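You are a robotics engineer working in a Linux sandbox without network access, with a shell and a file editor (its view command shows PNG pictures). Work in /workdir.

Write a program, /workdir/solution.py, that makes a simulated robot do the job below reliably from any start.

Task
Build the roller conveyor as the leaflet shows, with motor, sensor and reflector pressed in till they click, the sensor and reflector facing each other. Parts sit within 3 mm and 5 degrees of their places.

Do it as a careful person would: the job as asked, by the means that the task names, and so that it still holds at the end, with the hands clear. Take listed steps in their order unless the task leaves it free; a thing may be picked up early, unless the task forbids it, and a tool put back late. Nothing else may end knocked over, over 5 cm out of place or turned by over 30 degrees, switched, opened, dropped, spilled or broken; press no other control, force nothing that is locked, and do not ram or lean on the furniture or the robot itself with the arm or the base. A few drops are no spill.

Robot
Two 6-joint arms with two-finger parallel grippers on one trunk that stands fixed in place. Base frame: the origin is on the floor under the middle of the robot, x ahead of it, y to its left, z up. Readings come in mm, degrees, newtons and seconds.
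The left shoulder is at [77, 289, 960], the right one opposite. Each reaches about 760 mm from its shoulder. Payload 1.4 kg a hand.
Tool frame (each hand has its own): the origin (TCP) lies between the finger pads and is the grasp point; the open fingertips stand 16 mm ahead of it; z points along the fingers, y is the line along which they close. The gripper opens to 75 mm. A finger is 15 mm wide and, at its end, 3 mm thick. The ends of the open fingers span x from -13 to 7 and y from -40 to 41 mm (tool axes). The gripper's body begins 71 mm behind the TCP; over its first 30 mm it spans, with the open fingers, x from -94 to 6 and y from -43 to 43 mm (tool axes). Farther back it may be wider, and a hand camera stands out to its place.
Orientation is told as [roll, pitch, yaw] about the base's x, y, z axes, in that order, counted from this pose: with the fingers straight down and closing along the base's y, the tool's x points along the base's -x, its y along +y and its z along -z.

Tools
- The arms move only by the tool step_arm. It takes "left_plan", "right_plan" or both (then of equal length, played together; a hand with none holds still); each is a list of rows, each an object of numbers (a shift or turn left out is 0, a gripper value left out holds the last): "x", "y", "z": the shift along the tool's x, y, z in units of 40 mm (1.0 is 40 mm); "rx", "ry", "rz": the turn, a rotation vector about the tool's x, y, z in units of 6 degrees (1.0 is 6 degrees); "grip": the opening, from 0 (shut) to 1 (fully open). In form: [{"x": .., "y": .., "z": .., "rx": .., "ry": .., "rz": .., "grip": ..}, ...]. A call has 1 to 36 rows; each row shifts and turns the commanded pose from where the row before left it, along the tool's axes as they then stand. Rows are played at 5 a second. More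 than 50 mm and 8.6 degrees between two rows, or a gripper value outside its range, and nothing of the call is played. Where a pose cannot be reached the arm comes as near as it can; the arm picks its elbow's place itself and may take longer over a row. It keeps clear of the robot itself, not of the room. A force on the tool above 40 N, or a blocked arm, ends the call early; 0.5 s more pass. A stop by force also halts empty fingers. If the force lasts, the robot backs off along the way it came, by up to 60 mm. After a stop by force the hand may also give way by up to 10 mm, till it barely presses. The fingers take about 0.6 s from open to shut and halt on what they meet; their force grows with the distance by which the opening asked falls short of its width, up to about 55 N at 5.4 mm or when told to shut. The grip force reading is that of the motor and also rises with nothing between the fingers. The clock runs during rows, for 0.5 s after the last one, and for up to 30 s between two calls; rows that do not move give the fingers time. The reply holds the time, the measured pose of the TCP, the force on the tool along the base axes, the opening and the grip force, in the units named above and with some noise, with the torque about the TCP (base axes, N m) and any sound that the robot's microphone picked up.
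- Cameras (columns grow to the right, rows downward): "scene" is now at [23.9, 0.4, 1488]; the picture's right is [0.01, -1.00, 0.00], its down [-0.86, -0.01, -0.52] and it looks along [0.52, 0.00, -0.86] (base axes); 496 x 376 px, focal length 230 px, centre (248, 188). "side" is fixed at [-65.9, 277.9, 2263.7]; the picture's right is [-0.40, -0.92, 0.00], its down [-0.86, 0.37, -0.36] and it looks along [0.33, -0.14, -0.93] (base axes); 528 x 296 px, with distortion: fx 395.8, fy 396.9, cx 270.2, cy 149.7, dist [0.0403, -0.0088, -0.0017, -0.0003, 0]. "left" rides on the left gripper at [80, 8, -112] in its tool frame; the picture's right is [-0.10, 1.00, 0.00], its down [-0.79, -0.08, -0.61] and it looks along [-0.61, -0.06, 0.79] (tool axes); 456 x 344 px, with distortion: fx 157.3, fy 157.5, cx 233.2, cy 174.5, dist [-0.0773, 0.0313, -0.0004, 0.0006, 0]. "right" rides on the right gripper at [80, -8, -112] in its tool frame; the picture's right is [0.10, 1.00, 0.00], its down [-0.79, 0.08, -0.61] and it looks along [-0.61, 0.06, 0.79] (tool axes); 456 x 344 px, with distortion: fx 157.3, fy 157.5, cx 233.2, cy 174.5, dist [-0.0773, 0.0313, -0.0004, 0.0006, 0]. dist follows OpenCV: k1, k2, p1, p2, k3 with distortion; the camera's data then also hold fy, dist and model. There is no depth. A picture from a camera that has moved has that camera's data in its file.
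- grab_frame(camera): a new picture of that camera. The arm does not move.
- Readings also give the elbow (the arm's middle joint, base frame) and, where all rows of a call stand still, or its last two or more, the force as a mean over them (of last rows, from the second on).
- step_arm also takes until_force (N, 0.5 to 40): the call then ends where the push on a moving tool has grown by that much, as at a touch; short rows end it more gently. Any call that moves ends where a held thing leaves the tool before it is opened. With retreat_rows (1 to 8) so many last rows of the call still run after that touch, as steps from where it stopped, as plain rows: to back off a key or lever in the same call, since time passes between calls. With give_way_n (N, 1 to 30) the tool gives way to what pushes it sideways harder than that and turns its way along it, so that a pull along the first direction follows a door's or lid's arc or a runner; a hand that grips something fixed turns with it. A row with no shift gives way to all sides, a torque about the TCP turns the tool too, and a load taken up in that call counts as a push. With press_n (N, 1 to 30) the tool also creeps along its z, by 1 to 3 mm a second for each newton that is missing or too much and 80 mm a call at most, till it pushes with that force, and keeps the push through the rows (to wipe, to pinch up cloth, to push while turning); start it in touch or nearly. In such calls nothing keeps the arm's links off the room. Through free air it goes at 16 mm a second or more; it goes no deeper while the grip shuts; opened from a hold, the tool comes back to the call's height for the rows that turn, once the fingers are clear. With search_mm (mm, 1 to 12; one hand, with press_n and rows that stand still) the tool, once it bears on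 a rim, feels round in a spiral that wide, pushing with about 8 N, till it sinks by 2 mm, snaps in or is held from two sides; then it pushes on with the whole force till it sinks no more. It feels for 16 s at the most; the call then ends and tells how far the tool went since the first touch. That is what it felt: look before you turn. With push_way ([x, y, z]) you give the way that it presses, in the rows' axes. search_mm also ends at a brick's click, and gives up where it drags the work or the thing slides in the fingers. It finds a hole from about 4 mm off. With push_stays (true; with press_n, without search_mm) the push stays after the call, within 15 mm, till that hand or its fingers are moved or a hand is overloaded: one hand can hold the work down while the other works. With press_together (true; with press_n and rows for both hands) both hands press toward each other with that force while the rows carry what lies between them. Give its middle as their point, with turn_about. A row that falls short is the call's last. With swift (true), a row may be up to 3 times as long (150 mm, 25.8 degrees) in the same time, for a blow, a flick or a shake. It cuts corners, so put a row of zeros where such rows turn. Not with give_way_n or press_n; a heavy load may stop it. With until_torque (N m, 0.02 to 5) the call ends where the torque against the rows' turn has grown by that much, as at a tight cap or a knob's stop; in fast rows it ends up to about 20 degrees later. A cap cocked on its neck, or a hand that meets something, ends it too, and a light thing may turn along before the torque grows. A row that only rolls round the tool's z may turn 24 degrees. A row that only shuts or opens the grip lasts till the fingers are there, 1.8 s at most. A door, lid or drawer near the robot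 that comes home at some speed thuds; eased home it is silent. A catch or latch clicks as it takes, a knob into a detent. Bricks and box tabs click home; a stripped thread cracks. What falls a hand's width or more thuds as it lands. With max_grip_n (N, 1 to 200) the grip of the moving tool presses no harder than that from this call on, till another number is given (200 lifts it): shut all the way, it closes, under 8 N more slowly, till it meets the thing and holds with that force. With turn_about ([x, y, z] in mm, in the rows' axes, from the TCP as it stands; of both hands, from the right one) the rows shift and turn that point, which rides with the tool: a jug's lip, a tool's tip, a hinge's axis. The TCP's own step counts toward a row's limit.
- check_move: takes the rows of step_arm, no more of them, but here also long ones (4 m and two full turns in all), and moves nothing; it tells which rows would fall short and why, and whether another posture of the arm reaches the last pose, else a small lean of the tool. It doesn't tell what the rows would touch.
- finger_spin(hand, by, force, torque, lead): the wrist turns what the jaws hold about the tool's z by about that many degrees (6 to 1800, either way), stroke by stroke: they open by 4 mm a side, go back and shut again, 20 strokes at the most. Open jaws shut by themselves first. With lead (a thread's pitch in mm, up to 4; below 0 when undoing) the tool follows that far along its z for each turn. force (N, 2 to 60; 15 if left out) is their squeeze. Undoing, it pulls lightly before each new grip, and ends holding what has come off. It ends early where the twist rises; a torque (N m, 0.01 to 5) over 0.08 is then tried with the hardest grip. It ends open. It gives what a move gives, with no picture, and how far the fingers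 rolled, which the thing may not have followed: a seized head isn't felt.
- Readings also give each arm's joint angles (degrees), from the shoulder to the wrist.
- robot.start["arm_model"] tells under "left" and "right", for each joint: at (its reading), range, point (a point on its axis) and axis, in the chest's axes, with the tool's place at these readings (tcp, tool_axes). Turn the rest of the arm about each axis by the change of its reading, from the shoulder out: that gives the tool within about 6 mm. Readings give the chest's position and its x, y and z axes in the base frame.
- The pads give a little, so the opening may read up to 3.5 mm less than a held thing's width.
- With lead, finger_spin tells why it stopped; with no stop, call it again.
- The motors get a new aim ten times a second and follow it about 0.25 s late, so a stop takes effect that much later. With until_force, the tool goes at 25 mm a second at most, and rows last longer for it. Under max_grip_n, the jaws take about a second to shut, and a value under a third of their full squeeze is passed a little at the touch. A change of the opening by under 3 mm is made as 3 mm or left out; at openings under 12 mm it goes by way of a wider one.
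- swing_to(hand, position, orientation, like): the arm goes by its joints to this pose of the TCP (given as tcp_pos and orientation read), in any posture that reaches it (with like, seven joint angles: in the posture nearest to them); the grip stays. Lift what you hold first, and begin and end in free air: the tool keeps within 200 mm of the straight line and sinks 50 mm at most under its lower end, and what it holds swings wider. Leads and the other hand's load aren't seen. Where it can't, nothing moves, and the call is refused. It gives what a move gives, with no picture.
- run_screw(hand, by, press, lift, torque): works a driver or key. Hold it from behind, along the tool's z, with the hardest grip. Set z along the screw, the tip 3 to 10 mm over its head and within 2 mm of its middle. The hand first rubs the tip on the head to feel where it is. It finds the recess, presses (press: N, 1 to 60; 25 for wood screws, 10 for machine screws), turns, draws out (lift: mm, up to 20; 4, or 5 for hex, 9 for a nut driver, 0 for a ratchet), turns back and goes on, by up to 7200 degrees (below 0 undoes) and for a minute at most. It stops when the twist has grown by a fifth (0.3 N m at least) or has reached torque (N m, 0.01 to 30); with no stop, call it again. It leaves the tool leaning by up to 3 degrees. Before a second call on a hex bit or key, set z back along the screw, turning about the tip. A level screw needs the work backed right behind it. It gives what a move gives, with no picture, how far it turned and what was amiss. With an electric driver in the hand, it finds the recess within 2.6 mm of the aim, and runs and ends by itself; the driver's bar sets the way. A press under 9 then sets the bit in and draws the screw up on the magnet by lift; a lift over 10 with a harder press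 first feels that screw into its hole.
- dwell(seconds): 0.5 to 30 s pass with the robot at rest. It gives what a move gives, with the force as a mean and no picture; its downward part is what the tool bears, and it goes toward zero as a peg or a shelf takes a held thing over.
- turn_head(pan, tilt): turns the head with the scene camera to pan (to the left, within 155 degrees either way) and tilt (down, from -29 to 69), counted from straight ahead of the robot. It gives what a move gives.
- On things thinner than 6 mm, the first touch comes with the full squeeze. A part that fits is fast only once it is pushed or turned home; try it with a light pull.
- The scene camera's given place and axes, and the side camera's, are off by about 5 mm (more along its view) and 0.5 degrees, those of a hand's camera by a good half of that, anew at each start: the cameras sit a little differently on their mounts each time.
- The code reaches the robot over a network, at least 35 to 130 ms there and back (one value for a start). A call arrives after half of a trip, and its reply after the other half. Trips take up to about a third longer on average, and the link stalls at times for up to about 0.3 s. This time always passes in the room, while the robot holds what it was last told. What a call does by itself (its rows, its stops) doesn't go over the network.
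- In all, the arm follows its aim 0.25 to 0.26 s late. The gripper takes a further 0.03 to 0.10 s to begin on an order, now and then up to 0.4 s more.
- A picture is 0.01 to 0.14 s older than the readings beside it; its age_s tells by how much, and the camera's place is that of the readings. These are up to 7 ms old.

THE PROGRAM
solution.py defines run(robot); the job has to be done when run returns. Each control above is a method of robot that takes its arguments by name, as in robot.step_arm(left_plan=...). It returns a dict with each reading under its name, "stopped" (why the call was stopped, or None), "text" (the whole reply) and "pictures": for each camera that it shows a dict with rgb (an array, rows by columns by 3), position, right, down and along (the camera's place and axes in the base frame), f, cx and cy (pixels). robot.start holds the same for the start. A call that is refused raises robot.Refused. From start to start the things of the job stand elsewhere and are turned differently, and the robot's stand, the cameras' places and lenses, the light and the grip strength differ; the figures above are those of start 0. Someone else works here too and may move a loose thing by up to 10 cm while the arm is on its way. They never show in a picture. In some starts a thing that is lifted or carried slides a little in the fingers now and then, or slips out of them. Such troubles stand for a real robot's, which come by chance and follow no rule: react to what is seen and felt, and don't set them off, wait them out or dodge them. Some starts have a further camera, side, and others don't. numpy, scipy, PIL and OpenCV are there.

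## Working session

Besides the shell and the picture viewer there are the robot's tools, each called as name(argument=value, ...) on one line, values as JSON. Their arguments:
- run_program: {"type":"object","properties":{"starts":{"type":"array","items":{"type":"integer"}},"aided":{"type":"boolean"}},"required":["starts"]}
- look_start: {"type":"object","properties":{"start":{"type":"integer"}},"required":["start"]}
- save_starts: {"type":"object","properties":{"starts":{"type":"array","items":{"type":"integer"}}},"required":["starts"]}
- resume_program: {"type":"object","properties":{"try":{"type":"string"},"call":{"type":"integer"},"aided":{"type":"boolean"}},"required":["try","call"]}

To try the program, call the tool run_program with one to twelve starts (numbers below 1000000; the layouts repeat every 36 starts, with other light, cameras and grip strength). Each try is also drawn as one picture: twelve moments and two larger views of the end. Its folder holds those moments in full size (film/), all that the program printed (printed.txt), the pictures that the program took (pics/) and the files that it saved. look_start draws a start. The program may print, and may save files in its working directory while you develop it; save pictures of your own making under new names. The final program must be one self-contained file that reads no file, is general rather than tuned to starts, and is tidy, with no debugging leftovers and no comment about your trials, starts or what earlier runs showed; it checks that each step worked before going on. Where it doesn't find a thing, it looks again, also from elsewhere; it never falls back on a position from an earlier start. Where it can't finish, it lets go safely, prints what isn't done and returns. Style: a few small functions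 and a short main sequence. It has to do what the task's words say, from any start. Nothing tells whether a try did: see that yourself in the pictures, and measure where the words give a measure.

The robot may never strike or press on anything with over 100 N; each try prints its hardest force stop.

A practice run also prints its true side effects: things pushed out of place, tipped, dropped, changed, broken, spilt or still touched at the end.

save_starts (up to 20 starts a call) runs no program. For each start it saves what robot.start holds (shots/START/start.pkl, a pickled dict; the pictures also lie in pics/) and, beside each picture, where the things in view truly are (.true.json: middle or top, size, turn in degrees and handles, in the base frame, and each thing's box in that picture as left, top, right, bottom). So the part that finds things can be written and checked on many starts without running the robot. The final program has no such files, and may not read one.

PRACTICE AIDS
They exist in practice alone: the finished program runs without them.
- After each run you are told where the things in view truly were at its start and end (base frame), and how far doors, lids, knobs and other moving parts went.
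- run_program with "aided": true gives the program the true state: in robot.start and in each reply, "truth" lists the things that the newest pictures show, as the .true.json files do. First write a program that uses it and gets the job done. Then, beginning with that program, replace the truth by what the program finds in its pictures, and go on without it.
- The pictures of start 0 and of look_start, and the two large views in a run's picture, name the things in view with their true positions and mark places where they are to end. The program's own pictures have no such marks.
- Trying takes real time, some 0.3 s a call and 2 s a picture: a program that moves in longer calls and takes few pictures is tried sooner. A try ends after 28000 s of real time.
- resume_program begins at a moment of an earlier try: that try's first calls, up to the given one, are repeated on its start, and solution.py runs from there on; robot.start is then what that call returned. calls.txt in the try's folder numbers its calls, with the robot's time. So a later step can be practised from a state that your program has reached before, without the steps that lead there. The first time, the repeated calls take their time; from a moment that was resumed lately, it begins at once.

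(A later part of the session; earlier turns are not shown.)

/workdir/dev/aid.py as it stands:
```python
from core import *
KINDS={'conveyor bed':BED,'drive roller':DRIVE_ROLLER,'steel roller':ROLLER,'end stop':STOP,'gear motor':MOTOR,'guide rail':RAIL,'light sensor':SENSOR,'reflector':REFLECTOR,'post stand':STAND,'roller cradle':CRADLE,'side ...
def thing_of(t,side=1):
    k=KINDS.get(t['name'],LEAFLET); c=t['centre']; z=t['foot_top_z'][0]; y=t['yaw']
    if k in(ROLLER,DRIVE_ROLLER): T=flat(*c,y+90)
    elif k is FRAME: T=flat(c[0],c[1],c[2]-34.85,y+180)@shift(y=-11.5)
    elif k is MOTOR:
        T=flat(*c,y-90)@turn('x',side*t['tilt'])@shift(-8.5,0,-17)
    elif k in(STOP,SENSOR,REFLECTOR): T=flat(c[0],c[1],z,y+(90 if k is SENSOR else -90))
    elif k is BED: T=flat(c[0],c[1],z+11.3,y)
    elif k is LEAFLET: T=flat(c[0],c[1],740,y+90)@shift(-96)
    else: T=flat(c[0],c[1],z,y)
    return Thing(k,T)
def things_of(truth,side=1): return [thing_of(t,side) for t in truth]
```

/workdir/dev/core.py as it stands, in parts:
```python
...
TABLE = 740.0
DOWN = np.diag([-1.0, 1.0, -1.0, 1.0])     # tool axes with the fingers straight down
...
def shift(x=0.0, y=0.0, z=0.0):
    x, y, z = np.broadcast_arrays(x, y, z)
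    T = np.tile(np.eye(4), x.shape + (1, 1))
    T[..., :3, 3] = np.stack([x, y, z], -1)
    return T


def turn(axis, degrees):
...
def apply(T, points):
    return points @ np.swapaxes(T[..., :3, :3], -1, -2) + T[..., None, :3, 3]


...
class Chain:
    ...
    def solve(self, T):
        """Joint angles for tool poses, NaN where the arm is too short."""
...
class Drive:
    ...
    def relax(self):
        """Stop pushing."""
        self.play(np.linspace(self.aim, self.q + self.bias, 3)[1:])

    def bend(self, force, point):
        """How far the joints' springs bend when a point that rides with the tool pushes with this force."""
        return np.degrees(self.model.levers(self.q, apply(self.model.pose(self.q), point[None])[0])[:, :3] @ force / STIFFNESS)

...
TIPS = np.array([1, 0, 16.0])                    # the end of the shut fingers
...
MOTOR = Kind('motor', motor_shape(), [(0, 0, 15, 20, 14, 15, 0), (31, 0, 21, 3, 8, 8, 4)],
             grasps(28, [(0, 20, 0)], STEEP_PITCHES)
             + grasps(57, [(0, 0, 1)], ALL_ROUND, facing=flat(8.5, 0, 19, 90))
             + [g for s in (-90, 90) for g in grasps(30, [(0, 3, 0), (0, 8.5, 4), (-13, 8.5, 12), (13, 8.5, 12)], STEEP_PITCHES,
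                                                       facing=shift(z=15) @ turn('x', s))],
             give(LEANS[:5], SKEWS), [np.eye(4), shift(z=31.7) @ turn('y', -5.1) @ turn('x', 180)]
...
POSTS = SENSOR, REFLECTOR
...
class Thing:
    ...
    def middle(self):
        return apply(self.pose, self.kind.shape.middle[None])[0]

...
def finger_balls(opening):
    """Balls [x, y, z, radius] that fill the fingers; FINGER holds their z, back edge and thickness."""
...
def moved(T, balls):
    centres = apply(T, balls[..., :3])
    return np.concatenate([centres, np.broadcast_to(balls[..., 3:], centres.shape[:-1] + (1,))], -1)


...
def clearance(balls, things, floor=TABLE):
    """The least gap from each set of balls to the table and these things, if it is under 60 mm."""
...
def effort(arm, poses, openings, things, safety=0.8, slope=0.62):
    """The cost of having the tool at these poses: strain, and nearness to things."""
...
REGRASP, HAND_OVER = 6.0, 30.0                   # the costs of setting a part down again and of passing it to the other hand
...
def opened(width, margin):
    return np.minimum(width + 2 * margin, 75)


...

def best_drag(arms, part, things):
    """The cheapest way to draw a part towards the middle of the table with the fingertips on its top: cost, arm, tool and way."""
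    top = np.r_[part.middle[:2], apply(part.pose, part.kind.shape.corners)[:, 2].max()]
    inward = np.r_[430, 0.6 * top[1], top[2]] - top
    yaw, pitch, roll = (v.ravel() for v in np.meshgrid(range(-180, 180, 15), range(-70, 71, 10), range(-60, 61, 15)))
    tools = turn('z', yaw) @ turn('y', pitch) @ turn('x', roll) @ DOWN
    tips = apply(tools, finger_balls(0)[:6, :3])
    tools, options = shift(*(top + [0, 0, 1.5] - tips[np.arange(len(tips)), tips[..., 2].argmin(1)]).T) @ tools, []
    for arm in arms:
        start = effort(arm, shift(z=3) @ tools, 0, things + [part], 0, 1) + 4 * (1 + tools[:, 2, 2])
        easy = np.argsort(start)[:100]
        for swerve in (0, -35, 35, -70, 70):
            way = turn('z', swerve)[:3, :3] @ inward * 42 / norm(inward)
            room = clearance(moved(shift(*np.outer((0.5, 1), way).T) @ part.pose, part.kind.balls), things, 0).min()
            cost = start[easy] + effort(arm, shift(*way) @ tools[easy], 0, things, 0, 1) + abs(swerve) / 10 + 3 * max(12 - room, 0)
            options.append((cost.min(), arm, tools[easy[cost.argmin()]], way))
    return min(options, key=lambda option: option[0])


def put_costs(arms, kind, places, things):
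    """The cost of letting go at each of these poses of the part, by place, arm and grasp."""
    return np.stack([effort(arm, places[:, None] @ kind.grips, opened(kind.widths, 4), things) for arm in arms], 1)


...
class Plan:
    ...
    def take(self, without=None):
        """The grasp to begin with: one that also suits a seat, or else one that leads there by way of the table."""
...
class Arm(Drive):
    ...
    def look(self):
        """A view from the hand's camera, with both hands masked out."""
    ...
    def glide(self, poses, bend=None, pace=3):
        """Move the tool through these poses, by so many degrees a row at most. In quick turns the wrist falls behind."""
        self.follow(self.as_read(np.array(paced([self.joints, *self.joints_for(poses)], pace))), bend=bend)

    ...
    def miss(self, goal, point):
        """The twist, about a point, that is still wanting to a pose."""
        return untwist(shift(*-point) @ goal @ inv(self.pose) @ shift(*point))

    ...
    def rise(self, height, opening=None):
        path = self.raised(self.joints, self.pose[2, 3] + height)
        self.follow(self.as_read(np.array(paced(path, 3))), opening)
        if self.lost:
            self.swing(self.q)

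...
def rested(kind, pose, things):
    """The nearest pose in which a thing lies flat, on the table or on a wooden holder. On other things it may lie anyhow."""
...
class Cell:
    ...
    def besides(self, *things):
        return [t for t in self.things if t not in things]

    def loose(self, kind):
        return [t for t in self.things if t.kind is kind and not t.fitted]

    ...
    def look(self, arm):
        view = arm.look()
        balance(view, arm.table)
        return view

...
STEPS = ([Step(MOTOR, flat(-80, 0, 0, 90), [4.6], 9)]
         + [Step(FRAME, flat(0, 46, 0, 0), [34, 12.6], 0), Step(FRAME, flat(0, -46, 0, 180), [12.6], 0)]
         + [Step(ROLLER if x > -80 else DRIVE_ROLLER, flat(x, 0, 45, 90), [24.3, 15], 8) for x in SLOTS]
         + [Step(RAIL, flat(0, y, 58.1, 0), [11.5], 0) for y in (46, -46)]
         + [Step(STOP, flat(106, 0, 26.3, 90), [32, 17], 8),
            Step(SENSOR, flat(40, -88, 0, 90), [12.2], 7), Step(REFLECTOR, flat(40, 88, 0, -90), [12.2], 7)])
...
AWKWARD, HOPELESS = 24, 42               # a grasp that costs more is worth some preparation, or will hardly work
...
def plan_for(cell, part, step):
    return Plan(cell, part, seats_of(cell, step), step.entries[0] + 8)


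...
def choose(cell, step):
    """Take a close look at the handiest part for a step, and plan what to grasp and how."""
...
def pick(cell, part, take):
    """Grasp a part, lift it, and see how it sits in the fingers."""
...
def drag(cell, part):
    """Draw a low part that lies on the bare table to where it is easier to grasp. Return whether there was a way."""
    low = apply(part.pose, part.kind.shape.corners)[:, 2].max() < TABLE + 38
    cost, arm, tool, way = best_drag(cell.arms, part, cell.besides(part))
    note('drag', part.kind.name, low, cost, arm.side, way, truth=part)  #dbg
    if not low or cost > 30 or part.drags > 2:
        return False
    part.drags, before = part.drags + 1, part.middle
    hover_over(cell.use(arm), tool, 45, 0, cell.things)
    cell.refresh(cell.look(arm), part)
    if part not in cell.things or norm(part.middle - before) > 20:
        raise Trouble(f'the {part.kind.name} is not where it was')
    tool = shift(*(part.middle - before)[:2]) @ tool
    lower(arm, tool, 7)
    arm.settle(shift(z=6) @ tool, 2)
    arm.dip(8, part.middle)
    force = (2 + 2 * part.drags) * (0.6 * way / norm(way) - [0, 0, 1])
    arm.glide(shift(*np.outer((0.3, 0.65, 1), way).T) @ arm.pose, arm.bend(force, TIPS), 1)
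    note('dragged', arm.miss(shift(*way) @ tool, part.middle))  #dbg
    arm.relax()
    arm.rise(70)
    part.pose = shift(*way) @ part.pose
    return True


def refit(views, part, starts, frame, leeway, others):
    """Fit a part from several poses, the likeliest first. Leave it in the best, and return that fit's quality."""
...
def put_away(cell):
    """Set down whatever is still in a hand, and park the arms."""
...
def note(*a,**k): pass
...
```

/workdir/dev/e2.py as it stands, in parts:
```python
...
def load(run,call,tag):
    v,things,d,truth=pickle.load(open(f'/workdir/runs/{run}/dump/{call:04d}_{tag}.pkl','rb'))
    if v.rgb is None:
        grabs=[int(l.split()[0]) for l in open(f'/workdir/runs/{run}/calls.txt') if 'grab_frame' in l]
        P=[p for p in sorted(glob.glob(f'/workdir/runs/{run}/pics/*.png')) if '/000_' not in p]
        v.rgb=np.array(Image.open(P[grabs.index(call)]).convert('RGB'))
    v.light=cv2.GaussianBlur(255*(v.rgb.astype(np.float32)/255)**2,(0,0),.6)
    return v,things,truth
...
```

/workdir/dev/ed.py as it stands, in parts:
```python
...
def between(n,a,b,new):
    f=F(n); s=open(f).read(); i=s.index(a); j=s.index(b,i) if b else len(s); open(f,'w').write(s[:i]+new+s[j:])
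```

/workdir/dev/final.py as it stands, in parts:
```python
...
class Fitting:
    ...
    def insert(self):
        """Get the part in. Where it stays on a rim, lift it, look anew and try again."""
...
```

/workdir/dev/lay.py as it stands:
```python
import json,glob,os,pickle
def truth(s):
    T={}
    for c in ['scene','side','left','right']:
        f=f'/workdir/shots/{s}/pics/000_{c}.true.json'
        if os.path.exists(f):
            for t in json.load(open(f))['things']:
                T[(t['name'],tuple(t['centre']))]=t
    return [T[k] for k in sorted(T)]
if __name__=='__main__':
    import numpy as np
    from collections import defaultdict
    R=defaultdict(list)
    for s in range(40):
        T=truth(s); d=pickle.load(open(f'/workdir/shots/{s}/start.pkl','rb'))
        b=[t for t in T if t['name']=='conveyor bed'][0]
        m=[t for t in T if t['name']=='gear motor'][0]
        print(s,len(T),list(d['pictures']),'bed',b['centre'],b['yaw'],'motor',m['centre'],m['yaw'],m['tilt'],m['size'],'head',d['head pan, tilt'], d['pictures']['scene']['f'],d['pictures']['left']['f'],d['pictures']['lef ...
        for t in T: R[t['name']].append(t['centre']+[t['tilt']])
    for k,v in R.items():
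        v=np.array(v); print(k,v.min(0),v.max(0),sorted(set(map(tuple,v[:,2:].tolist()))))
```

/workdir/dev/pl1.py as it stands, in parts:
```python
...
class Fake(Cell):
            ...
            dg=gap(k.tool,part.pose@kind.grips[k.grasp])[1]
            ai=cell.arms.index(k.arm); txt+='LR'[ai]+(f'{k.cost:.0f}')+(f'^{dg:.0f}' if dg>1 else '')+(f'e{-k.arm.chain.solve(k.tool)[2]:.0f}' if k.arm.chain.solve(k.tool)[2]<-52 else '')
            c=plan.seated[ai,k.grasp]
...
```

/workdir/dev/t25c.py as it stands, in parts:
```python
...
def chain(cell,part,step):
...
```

View /workdir/view/a.png

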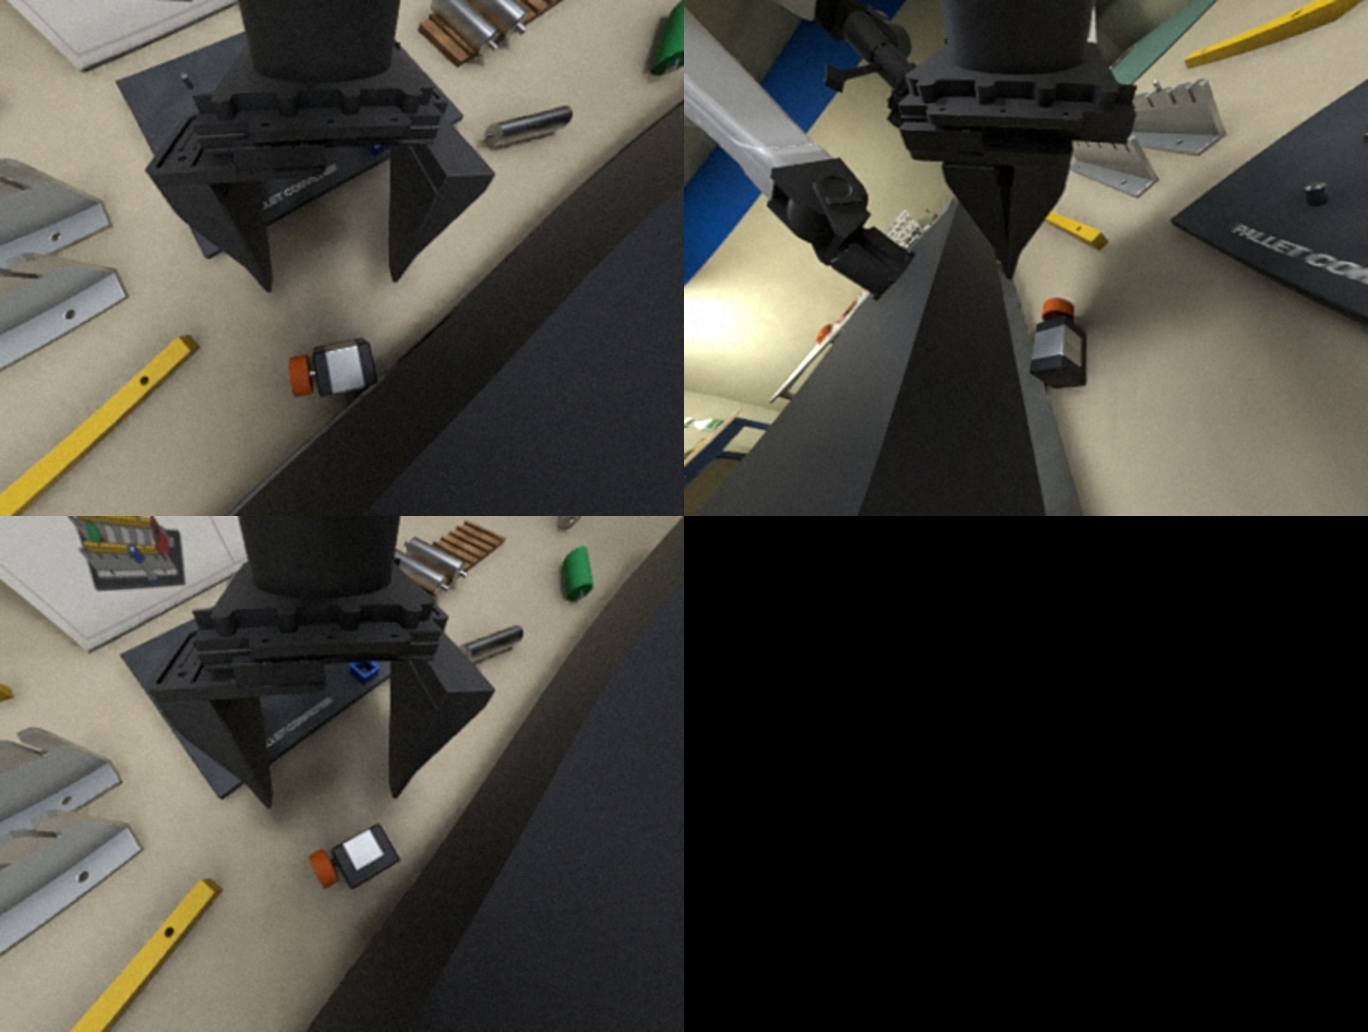

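```bash
cd /workdir/dev; ./E <<'EOF'
between(4,'def best_drag(','def put_costs(','''def best_push(arms, part, things):
    """The cheapest way to push a part towards the middle of the table with the shut fingers: cost, arm, tool and way."""
    yaw, pitch, roll = (v.ravel() for v in np.meshgrid(range(-180, 180, 15), range(-70, 71, 10), range(-60, 61, 15)))
    tools, options = turn('z', yaw) @ turn('y', pitch) @ turn('x', roll) @ DOWN @ shift(*-TIPS), []
    inward, corners = np.array([430, 0, 0]) - part.middle * [1, 0.4, 0], apply(part.pose, part.kind.shape.corners)
    for arm, swerve in itertools.product(arms, (0, -30, 30, -60, 60)):
        way = turn('z', swerve)[:3, :3] @ inward / norm(inward)
        line = part.middle * [1, 1, 0] + [0, 0, TABLE + 12] - np.outer(np.arange(60), way)
        behind = line[(clearance(np.c_[line, np.zeros(60)][:, None], [part], 0) > 9).argmax()]
        starts = shift(*behind) @ tools
        cost = effort(arm, starts, 0, things + [part], 2, 1) + 4 * (1 + tools[:, 2, 2]) + abs(swerve) / 10
        easy = np.argsort(cost)[:60]
        cost = cost[easy] + effort(arm, shift(*50 * way) @ starts[easy], 0, things, 2, 1)
        room = clearance(moved(shift(*np.outer((25, 50), way).T) @ part.pose, part.kind.balls), things, 0).min()
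        options.append((cost.min() + 3 * max(12 - room, 0), arm, starts[easy[cost.argmin()]], 50 * way))
    return min(options, key=lambda option: option[0])


''')
EOF
cat > dg2.py <<'EOF'
from pl1 import *
import core,harness
core.note=lambda *a,**k:None
np.set_printoptions(linewidth=200,suppress=True,precision=1)
def show(cell,part):
    t0=time.time(); c,arm,tool,way=best_push(cell.arms,part,cell.besides(part))
    return round(c,1),arm.side,way,(tool[:3,2]*10),arm.chain.solve(tool).round(),round(time.time()-t0)
cell,part=pickle.load(open('/tmp/m164.pkl','rb')); print(part.middle,*show(cell,part))
for name in('MOTOR','ROLLER'):
    kind=vars(core)[name]; step=next(s for s in STEPS if s.kind is kind)
    for s,pose in pickle.load(open(f'/tmp/bad_{name}.pkl','rb'))[:12]:
        cell=Fake(s); part=min([t for t in cell.things if t.kind is kind],key=lambda t:norm(t.middle-pose[:3,3])); part.pose=pose
        b=show(cell,part); part.pose=shift(*b[2]*0.8)@pose; after=plan_for(cell,part,step).take().cost
        print(name,s,pose[:3,3],*b,round(after),flush=True) if np.isfinite(after) else print(name,s,pose[:3,3],*b,after)
EOF
timeout 560 python dg2.py 2>&1 | cut -c1-170
```

```text
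[180.8 159.8 755.1] inf left [ 48.4 -12.4   0. ] [-4.7  8.7 -1.7] [ -61.   70.    1.    9.    0. -163.] 2
MOTOR 14 [ 816.8 -378.3  754. ] inf left [-46.4  18.7   0. ] [-4.7  8.7 -1.7] [ -45.   nan   nan   nan   16. -165.] 0 53
MOTOR 14 [ 825.3 -329.8  754. ] inf left [-47.4  16.    0. ] [-4.7  8.7 -1.7] [ -43.   nan   nan   nan   18. -166.] 0 95
MOTOR 14 [ 814.6 -391.9  754. ] inf left [-46.1  19.4   0. ] [-4.7  8.7 -1.7] [ -46.   nan   nan   nan   16. -165.] 0 82
MOTOR 26 [ 154.6 -118.   754. ] 75.0 right [17.3 46.9  0. ] [-5.8  0.1 -8.1] [ 27.  37.  40. -44.  16. -77.] 1 20
MOTOR 26 [ 156.7 -102.   754. ] 123.2 right [18.9 46.3  0. ] [-7.1  1.2 -7. ] [  26.   41.   39.  -40.   25. -103.] 2 40
ROLLER 1 [ 173.7 -269.5  751. ] 13.4 right [ 6.3 49.6  0. ] [-5.1 -1.2 -8.5] [ -7.  30.  48. -48. -10. -53.] 1 41
ROLLER 5 [ 171.9 -264.6  751. ] 27.1 right [ 6.7 49.5  0. ] [-7.1 -0.6 -7. ] [-11.  43.  37. -35. -12. -64.] 2 114
ROLLER 6 [165.  80. 751.] 218.3 left [ 19.6 -46.    0. ] [-7.1  0.6 -7. ] [-32.  44.  32. -34. -19.  96.] 1 117
ROLLER 17 [ 755.3 -230.8  751. ] 13.9 right [-12.2  48.5   0. ] [ 8.2  1.8 -5.4] [ -4.  82. -51. -87.  13. -31.] 0 inf
ROLLER 28 [ 784.7 -264.2  751. ] inf left [-47.9  14.3   0. ] [-4.7  8.7 -1.7] [ -42.   nan   nan   nan   20. -166.] 0 18
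ROLLER 30 [ 167.5 -293.5  751. ] 50.8 right [ 5.1 49.7  0. ] [-7.1 -0.6 -7. ] [-18.  43.  36. -35. -17. -59.] 1 169
ROLLER 30 [170.7 127.  751. ] 105.9 right [ 16.2 -47.3   0. ] [-7.1  2.4 -6.6] [ 65.  83. -63. -13.  48.  37.] 2 86
ROLLER 35 [ 764.4 -343.4  751. ] 90.2 right [-6.7 49.6  0. ] [ 8.4 -0.4 -5.4] [-11.  83. -53. -87.   7. -35.] 0 inf
```

```bash
cd /workdir/dev; ./E <<'EOF'
between(4,'def best_push(','def put_costs(','''def best_drag(arms, part, things):
    """The cheapest way to draw a part towards the middle of the table with the fingertips on its top: cost, arm, tool and way."""
    top = np.r_[part.middle[:2], apply(part.pose, part.kind.shape.corners)[:, 2].max()]
    inward = np.r_[430, 0.6 * top[1], top[2]] - top
    top -= 7 * inward / norm(inward) * (part.kind is MOTOR)      # or it would tip over
    yaw, pitch, roll = (v.ravel() for v in np.meshgrid(range(-180, 180, 15), range(-70, 71, 10), range(-60, 61, 15)))
    tools = turn('z', yaw) @ turn('y', pitch) @ turn('x', roll) @ DOWN
    tips = apply(tools, finger_balls(0)[:6, :3])
    tools, options = shift(*(top + [0, 0, 1.5] - tips[np.arange(len(tips)), tips[..., 2].argmin(1)]).T) @ tools, []
    for arm in arms:
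        start = effort(arm, shift(z=3) @ tools, 0, things + [part], 0, 1) + 4 * (1 + tools[:, 2, 2])
        easy = np.argsort(start)[:100]
        for swerve in (0, -35, 35, -70, 70):
            way = turn('z', swerve)[:3, :3] @ inward * 42 / norm(inward)
            room = clearance(moved(shift(*np.outer((0.5, 1), way).T) @ part.pose, part.kind.balls), things, 0).min()
            cost = start[easy] + effort(arm, shift(*way) @ tools[easy], 0, things, 0, 1) + abs(swerve) / 10 + 3 * max(12 - room, 0)
            options.append((cost.min(), arm, tools[easy[cost.argmin()]], way))
    return min(options, key=lambda option: option[0])


''')
between(9,"    arm.dip(8, part.middle)\n","    arm.relax()\n    arm.rise(70)",'''    arm.dip(8, part.middle)
    start = arm.pose
    for share in np.linspace(0, 1, 7):
        arm.glide([shift(*share * way) @ start], arm.bend(np.array([0, 0, -2.0 * part.drags]), TIPS), 1)
        note('dragged', arm.miss(tool, part.middle), view=(cell.look(arm), [part]), truth=part)  #dbg
''')
EOF

```

```text
(no output)
```

resume_program(try="037_start164", call=194, aided=true)

```text
start 164: the program ran to its end; ended at 1397 s after 337 calls; force stops 0; side effects: none; picture: runs/041_start164/film.png
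truly, at the start (base frame, mm): conveyor bed middle [394.0, 43.0, 752.0], turned -96.0 degrees; side frame middle [342.0, 381.0, 775.0], turned -94.0 degrees; guide rail middle [246.0, 332.0, 748.0], turned 97.0 degrees; side frame middle [413.0, 362.0, 775.0], turned -97.0 degrees; guide rail middle [568.0, 361.0, 748.0], turned 78.0 degrees; drive roller middle [204.0, -341.0, 751.0], turned 28.0 degrees; steel roller middle [280.0, -505.0, 751.0], turned -162.0 degrees; steel roller middle [363.0, -169.0, 759.0], turned -92.0 degrees; steel roller middle [361.0, -213.0, 759.0], turned -92.0 degrees; steel roller middle [227.0, -129.0, 751.0], turned 159.0 degrees; end stop middle [527.0, -412.0, 770.0], turned -61.0 degrees; gear motor middle [482.0, -312.0, 754.0], turned 170.0 degrees; light sensor middle [505.0, -166.0, 800.0], turned -101.0 degrees; reflector middle [492.0, -229.0, 800.0], turned -101.0 degrees; roller cradle middle [360.0, -255.0, 746.0], turned -92.0 degrees; post stand middle [498.0, -197.0, 749.0], turned -101.0 degrees
truly, at the end (base frame, mm): conveyor bed middle [394.0, 43.0, 752.0], turned -96.0 degrees; side frame middle [342.0, 381.0, 775.0], turned -94.0 degrees; guide rail middle [249.0, 502.0, 748.0], turned 59.0 degrees; side frame middle [413.0, 362.0, 775.0], turned -97.0 degrees; guide rail middle [568.0, 361.0, 748.0], turned 78.0 degrees; drive roller middle [204.0, -341.0, 751.0], turned 28.0 degrees; steel roller middle [280.0, -505.0, 751.0], turned -162.0 degrees; steel roller middle [363.0, -169.0, 759.0], turned -92.0 degrees; steel roller middle [361.0, -213.0, 759.0], turned -92.0 degrees; steel roller middle [227.0, -129.0, 751.0], turned 159.0 degrees; end stop middle [527.0, -412.0, 770.0], turned -61.0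 degrees; gear motor middle [188.0, 160.0, 757.0], turned -29.0 degrees; light sensor middle [505.0, -166.0, 800.0], turned -101.0 degrees; reflector middle [492.0, -229.0, 800.0], turned -101.0 degrees; roller cradle middle [360.0, -255.0, 746.0], turned -92.0 degrees
not finished the motor is not in its place
```

```bash
cd /workdir/dev; cut -c1-130 ../runs/041_start164/notes.txt | grep -vE "refresh [^m]|twins|nudge|find|spot" | head -70
```

```text
205 582s refresh motor 1.00 1.12 0.62 off [1.9 -2.9 -2.0]
205 582s room [146.56 142.20] [motor guide rail]
205 582s take guide rail 2.34 left 37 34.00
210 604s close 30 0.91 134.55 [0.1 0.4 0.2 0.2 -0.2 0.1]
210 604s close 30 0.91 251.76 [0.1 0.1 0.1 0.1 -0.1 0.0]
212 606s close 0 0.91 121.23 [0.5 0.0 -0.9 -0.0 -0.4 0.1]
212 606s close 0 0.89 372.48 [0.2 -0.0 0.0 0.1 -0.2 0.0]
214 609s gripped 12.90 14 [-0.9 -0.8 -0.9 -0.1 0.3 -0.1]
216 612s load 0.87 0 [-0.4 0.1 -0.6 -0.0 -0.2 0.0] 12.90
219 624s load 0.86 0 [-0.0 0.1 -0.6 0.0 -0.2 0.0] 12.90
221 627s down 2 [0.4 0.6 -1.4 0.1 -0.0 0.1]
227 642s refresh motor 1.00 1.12 0.27 off [2.0 -3.0 -1.9]
227 642s room [135.25] [motor]
227 642s take motor 135.25 left 11 52.00
227 642s drag motor True 9.03 right [40.7 -10.5 0.0] off [2.0 -3.0 -1.9]
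233 669s refresh motor 0.97 0.97 3.03 off [4.0 -3.1 -3.7]
237 675s dragged [-0.8 2.5 1.9 0.7 0.7 -0.2] off [4.0 -3.1 -3.7]
239 678s dragged [-4.8 5.5 4.2 1.2 -0.3 -0.2] off [4.0 -3.1 -3.7]
241 680s dragged [-9.7 7.6 4.3 1.6 -0.3 -0.2] off [4.0 -3.1 -3.7]
243 682s dragged [-15.6 9.4 4.3 1.4 -0.5 -0.2] off [3.0 -3.1 -3.7]
245 684s dragged [-27.2 12.5 9.3 1.8 0.8 -0.2] off [3.0 -2.1 -3.7]
247 686s dragged [-33.0 14.6 11.5 1.8 0.8 -0.4] off [3.0 -2.1 -3.7]
249 688s dragged [-39.4 16.8 12.6 1.8 0.7 -0.4] off [3.0 -2.1 -3.7]
255 709s refresh motor 1.00 -0.90 4.26 off [44.2 -13.5 -0.1]
265 732s fallen [0 1.13 0.71 0.99 0.87 0.71 0.94 1.12 0.88 0.71 0.98 1.12 0.93 0.70 0.72 0.75 0.71]
265 732s seek motor 1.13 ([180.0, 162.0, 757.0], -28.0, 0) [-0.2 -0.0 1.0] off [1.2 -5.0 -3.7]
265 732s TROUBLE the motor is not where it was
269 742s follow 1.29 0.54 off [3.5 -1.3 0.8]
279 771s refresh motor 1.00 1.02 9.73 off [2.8 -2.5 -1.1]
279 771s room [112.31] [motor]
279 771s take motor 112.31 left 11 52.00
279 771s drag motor True 7.35 left [40.7 -10.5 0.0] off [2.8 -2.5 -1.1]
280 785s EVENT step_arm [left hand out of reach, approached as far as the arm can: row 36 (row 36: the arm would meet the robot's 
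281 786s TROUBLE the left arm was held up
289 800s follow 1.29 0.15 off [3.3 -1.5 1.1]
300 829s refresh motor 1.00 1.13 0.63 off [2.6 -2.5 -1.7]
300 829s room [105.73] [motor]
300 829s take motor 105.73 left 11 52.00
300 829s drag motor True 7.26 left [40.7 -10.5 0.0] off [2.6 -2.5 -1.7]
301 842s EVENT step_arm [left hand out of reach, approached as far as the arm can: row 34 (row 34: the arm would meet the robot's 
302 843s TROUBLE the left arm was held up
310 858s follow 1.29 0.55 off [3.5 -1.3 0.8]
320 885s refresh motor 1.00 1.00 0.54 off [2.5 -2.7 -1.8]
320 885s room [108.39] [motor]
320 885s take motor 108.39 left 11 52.00
320 885s drag motor True 7.22 left [40.7 -10.5 0.0] off [2.5 -2.7 -1.8]
323 900s refresh motor 1.00 1.01 2.66 off [2.1 -5.1 -1.4]
327 906s dragged [10.4 -5.7 4.2 -1.3 -3.5 0.5] off [2.1 -5.1 -1.4]
329 908s dragged [7.4 -5.6 3.6 -1.7 -4.4 0.7] off [2.1 -5.1 -1.4]
331 909s dragged [-0.5 -3.6 2.6 -1.8 -4.3 0.7] off [-2.9 -4.1 -1.4]
333 911s dragged [-6.6 -1.9 2.2 -2.0 -4.5 0.8] off [-3.9 -4.1 -1.4]
335 913s dragged [-12.9 0.0 1.7 -1.9 -4.6 0.8] off [-3.9 -4.1 -1.4]
337 915s dragged [-19.3 1.8 1.1 -2.0 -4.6 0.8] off [-4.9 -4.1 -1.4]
339 916s dragged [-26.0 4.0 -0.1 -2.0 -4.7 0.7] off [-5.9 -3.1 -2.4]
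345 930s refresh motor 1.00 -0.53 10.18 off [29.2 -11.1 0.0]
355 953s fallen [0 1.08 0.90 1.09 0.75 0.83 0.80 0.89 0.75 0.83 1.08 0.75 0.55 0.89 0.75 0.81 -0.19]
355 953s seek motor 1.09 ([187.0, 161.0, 757.0], -29.0, 0) [0.0 -0.1 1.0] off [3.2 -3.1 -0.5]
355 953s TROUBLE the motor is not where it was
359 963s follow 1.29 1.44 off [3.7 -1.4 0.5]
368 988s refresh motor 1.00 1.08 3.83 off [1.6 -2.1 -1.7]
368 988s room [50.39] [motor]
368 988s take motor 50.39 left 11 52.00
368 988s drag motor True 2.76 right [40.6 -10.7 0.0] off [1.6 -2.1 -1.7]
369 1001s EVENT step_arm [right hand out of reach, approached as far as the arm can: row 34 (row 34: the arm would meet the robot'
370 1002s TROUBLE the right arm was held up
379 1020s follow 1.29 0.51 off [3.5 -1.3 0.8]
389 1046s refresh motor 1.00 0.88 1.46 off [1.5 -3.2 -2.0]
389 1046s room [50.86] [motor]
389 1046s take motor 50.86 left 11 52.00
389 1046s drag motor True 2.80 right [40.6 -10.6 0.0] off [1.5 -3.2 -2.0]
```

```bash
cd /workdir/dev; ./E <<'EOF'
between(4,'def best_drag(','def put_costs(','')
between(9,'def drag(cell','def refit(views','')
sub(3,'''        self.drags = 0           # how often it has been dragged
''','')
sub(9,'''AWKWARD, HOPELESS = 24, 42               # a grasp that costs more is worth some preparation, or will hardly work
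''','''AWKWARD = 24                             # a grasp that costs more is worth some preparation
''')
sub(9,'''        part, take = choose(cell, step)
        if take.cost > max(HOPELESS - 5 * len(part.failed), AWKWARD) and drag(cell, part):
            return
        arm = pick(cell, part, take)
''','''        arm = pick(cell, *choose(cell, step))
''')
sub(9,"eased = plan.take(other).cost + 4 + 8 * (other.kind in POSTS)","eased = 1.15 * plan.take(other).cost + 3 + 8 * (other.kind in POSTS)")
sub(4,'''        worth = np.where((room > 18) & (inside > 35), room + np.minimum(inside, 80) / 4 - np.hypot(x - 380, y) / 8, -np.inf)
''','''        worth = room + np.minimum(inside, 80) / 4 - np.hypot(x - 370, y) / 8 - 5 * cramped(x)
        worth[(room < 18) | (inside < 35)] = -np.inf
''')
sub(4,'''np.maximum(310 - places[:, 0, 3], 0) / 15      # by the mount''','''cramped(places[:, 0, 3])''')
sub(4,'''def free_places(part''','''def cramped(x):
    """The cost of leaving a part so near the mount that the hands have little choice there."""
    return np.maximum(310 - x, 0) / 15


def free_places(part''')
sub(9,'''    return places, (240 - apart) / 5''','''    return places, (240 - apart) / 5 + cramped(places[:, 0, 3])''')
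sub(9,'''    except Trouble as trouble:
        print('not finished:', trouble)
    put_away(cell)''','''    except Trouble as trouble:
        print('not finished:', trouble)
    finally:
        put_away(cell)''')
EOF
sed -n 30,45p pl1.py
cat > pl5.py <<'EOF'
from pl1 import *
import core
core.note=lambda *a,**k:None
for s in map(int,sys.argv[1:]):
    cell=Fake(s); step=STEPS[0]; kind=MOTOR; txt=''; C=cell.loose(kind)
    if not C: continue
    part=C[0]
    for i in range(4):
        plan=plan_for(cell,part,step); k=plan.take()
        if k.tool is None: txt+='INF'; break
        ai=cell.arms.index(k.arm); txt+='LR'[ai]+f'{k.cost:.0f}'; c=plan.seated[ai,k.grasp]
        if c<REGRASP: break
        P,on,_=plan.detours; c2=on+effort(k.arm,P@kind.grips[k.grasp],opened(kind.widths[k.grasp],4),plan.things)
        if c<c2.min(): break
        part.pose=rested(kind,P[c2.argmin()],[]); txt+=f'>({part.pose[0,3]:.0f},{part.pose[1,3]:.0f})'
    print(s,txt,end=' | ',flush=True)
EOF
(timeout 570 python pl5.py $(seq 0 17) > /tmp/a1 2>&1 &  timeout 570 python pl5.py $(seq 18 35) > /tmp/a2 2>&1; wait); cat /tmp/a1 /tmp/a2
```

```text
            part.pose=rested(kind,P[c2.argmin()],[])
        part.pose=plan.seats[0]; part.fitted=True; part.seat=inv(bed.pose)@part.pose; out.append(txt)
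    print(s,np.round(bed.pose[:2,3]),round(yaw_of(bed.pose)),round(cell.rim[:,0].min()),' '.join(out),f'{time.time()-t0:.0f}s',flush=True)
0 R17>(450,-209)R4 | 1 R20>(525,-100)L10>(500,279)L0 | 2 R19>(275,50)R11>(322,-123)L0 | 3 L12>(554,432)L0 | 4 L18>(400,400)L10>(322,23)L0 | 5 R24>(550,-25)R13>(350,-129)R0 | 6 L13>(525,121)L0 | 7 L10>(323,372)L0 | 8 R11>(327,303)L0 | 9 R18>(425,-375)R11>(302,303)L0 | 10 R17>(350,-25)R10>(328,-23)L0 | 11 R13>(304,-18)L0 | 12 R24>(325,-25)L10>(352,547)L0 | 13 L16>(500,275)L10>(475,279)L0 | 14 R28>(341,-25)L1 | 15 R17>(375,-200)R10>(325,-129)R0 | 16 R15>(350,-116)R1 | 17 R36>(350,-350)R10>(327,253)L0 | 18 R21>(452,-128)R3 | 19 R26>(325,-350)R12>(277,128)L0 | 20 R22>(550,-100)L12>(471,268)L0 | 21 R24>(327,-53)L1 | 22 L17>(325,550)L10>(325,246)L0 | 23 R33>(325,-175)L10>(325,129)L0 | 24 R8>(425,0)L0 | 25 R20>(325,-100)L10>(427,522)L0 | 26 L12>(500,271)L0 | 27 R38>(350,100)L10>(323,278)L0 | 28 L19>(325,-125)R13>(425,-121)R2 | 29 R16>(275,-16)L0 | 30 L19>(550,-25)L8 | 31 R17>(350,-200)R11>(352,-153)R0 | 32 L17>(271,118)L0 | 33 R17>(325,-350)R12>(327,278)L0 | 34 R0 | 35 R11>(325,-225)R1 | 
```

```bash
cd /workdir; cat > solution.py <<'EOF'
import sys; sys.path.insert(0,'/workdir/dev')
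def run(robot):
    from harness import job
    job(robot,troubles=8)
EOF
mkdir -p /tmp/src_042 && cp src/*.py dev/final.py /tmp/src_042/
```

```text
(no output)
```

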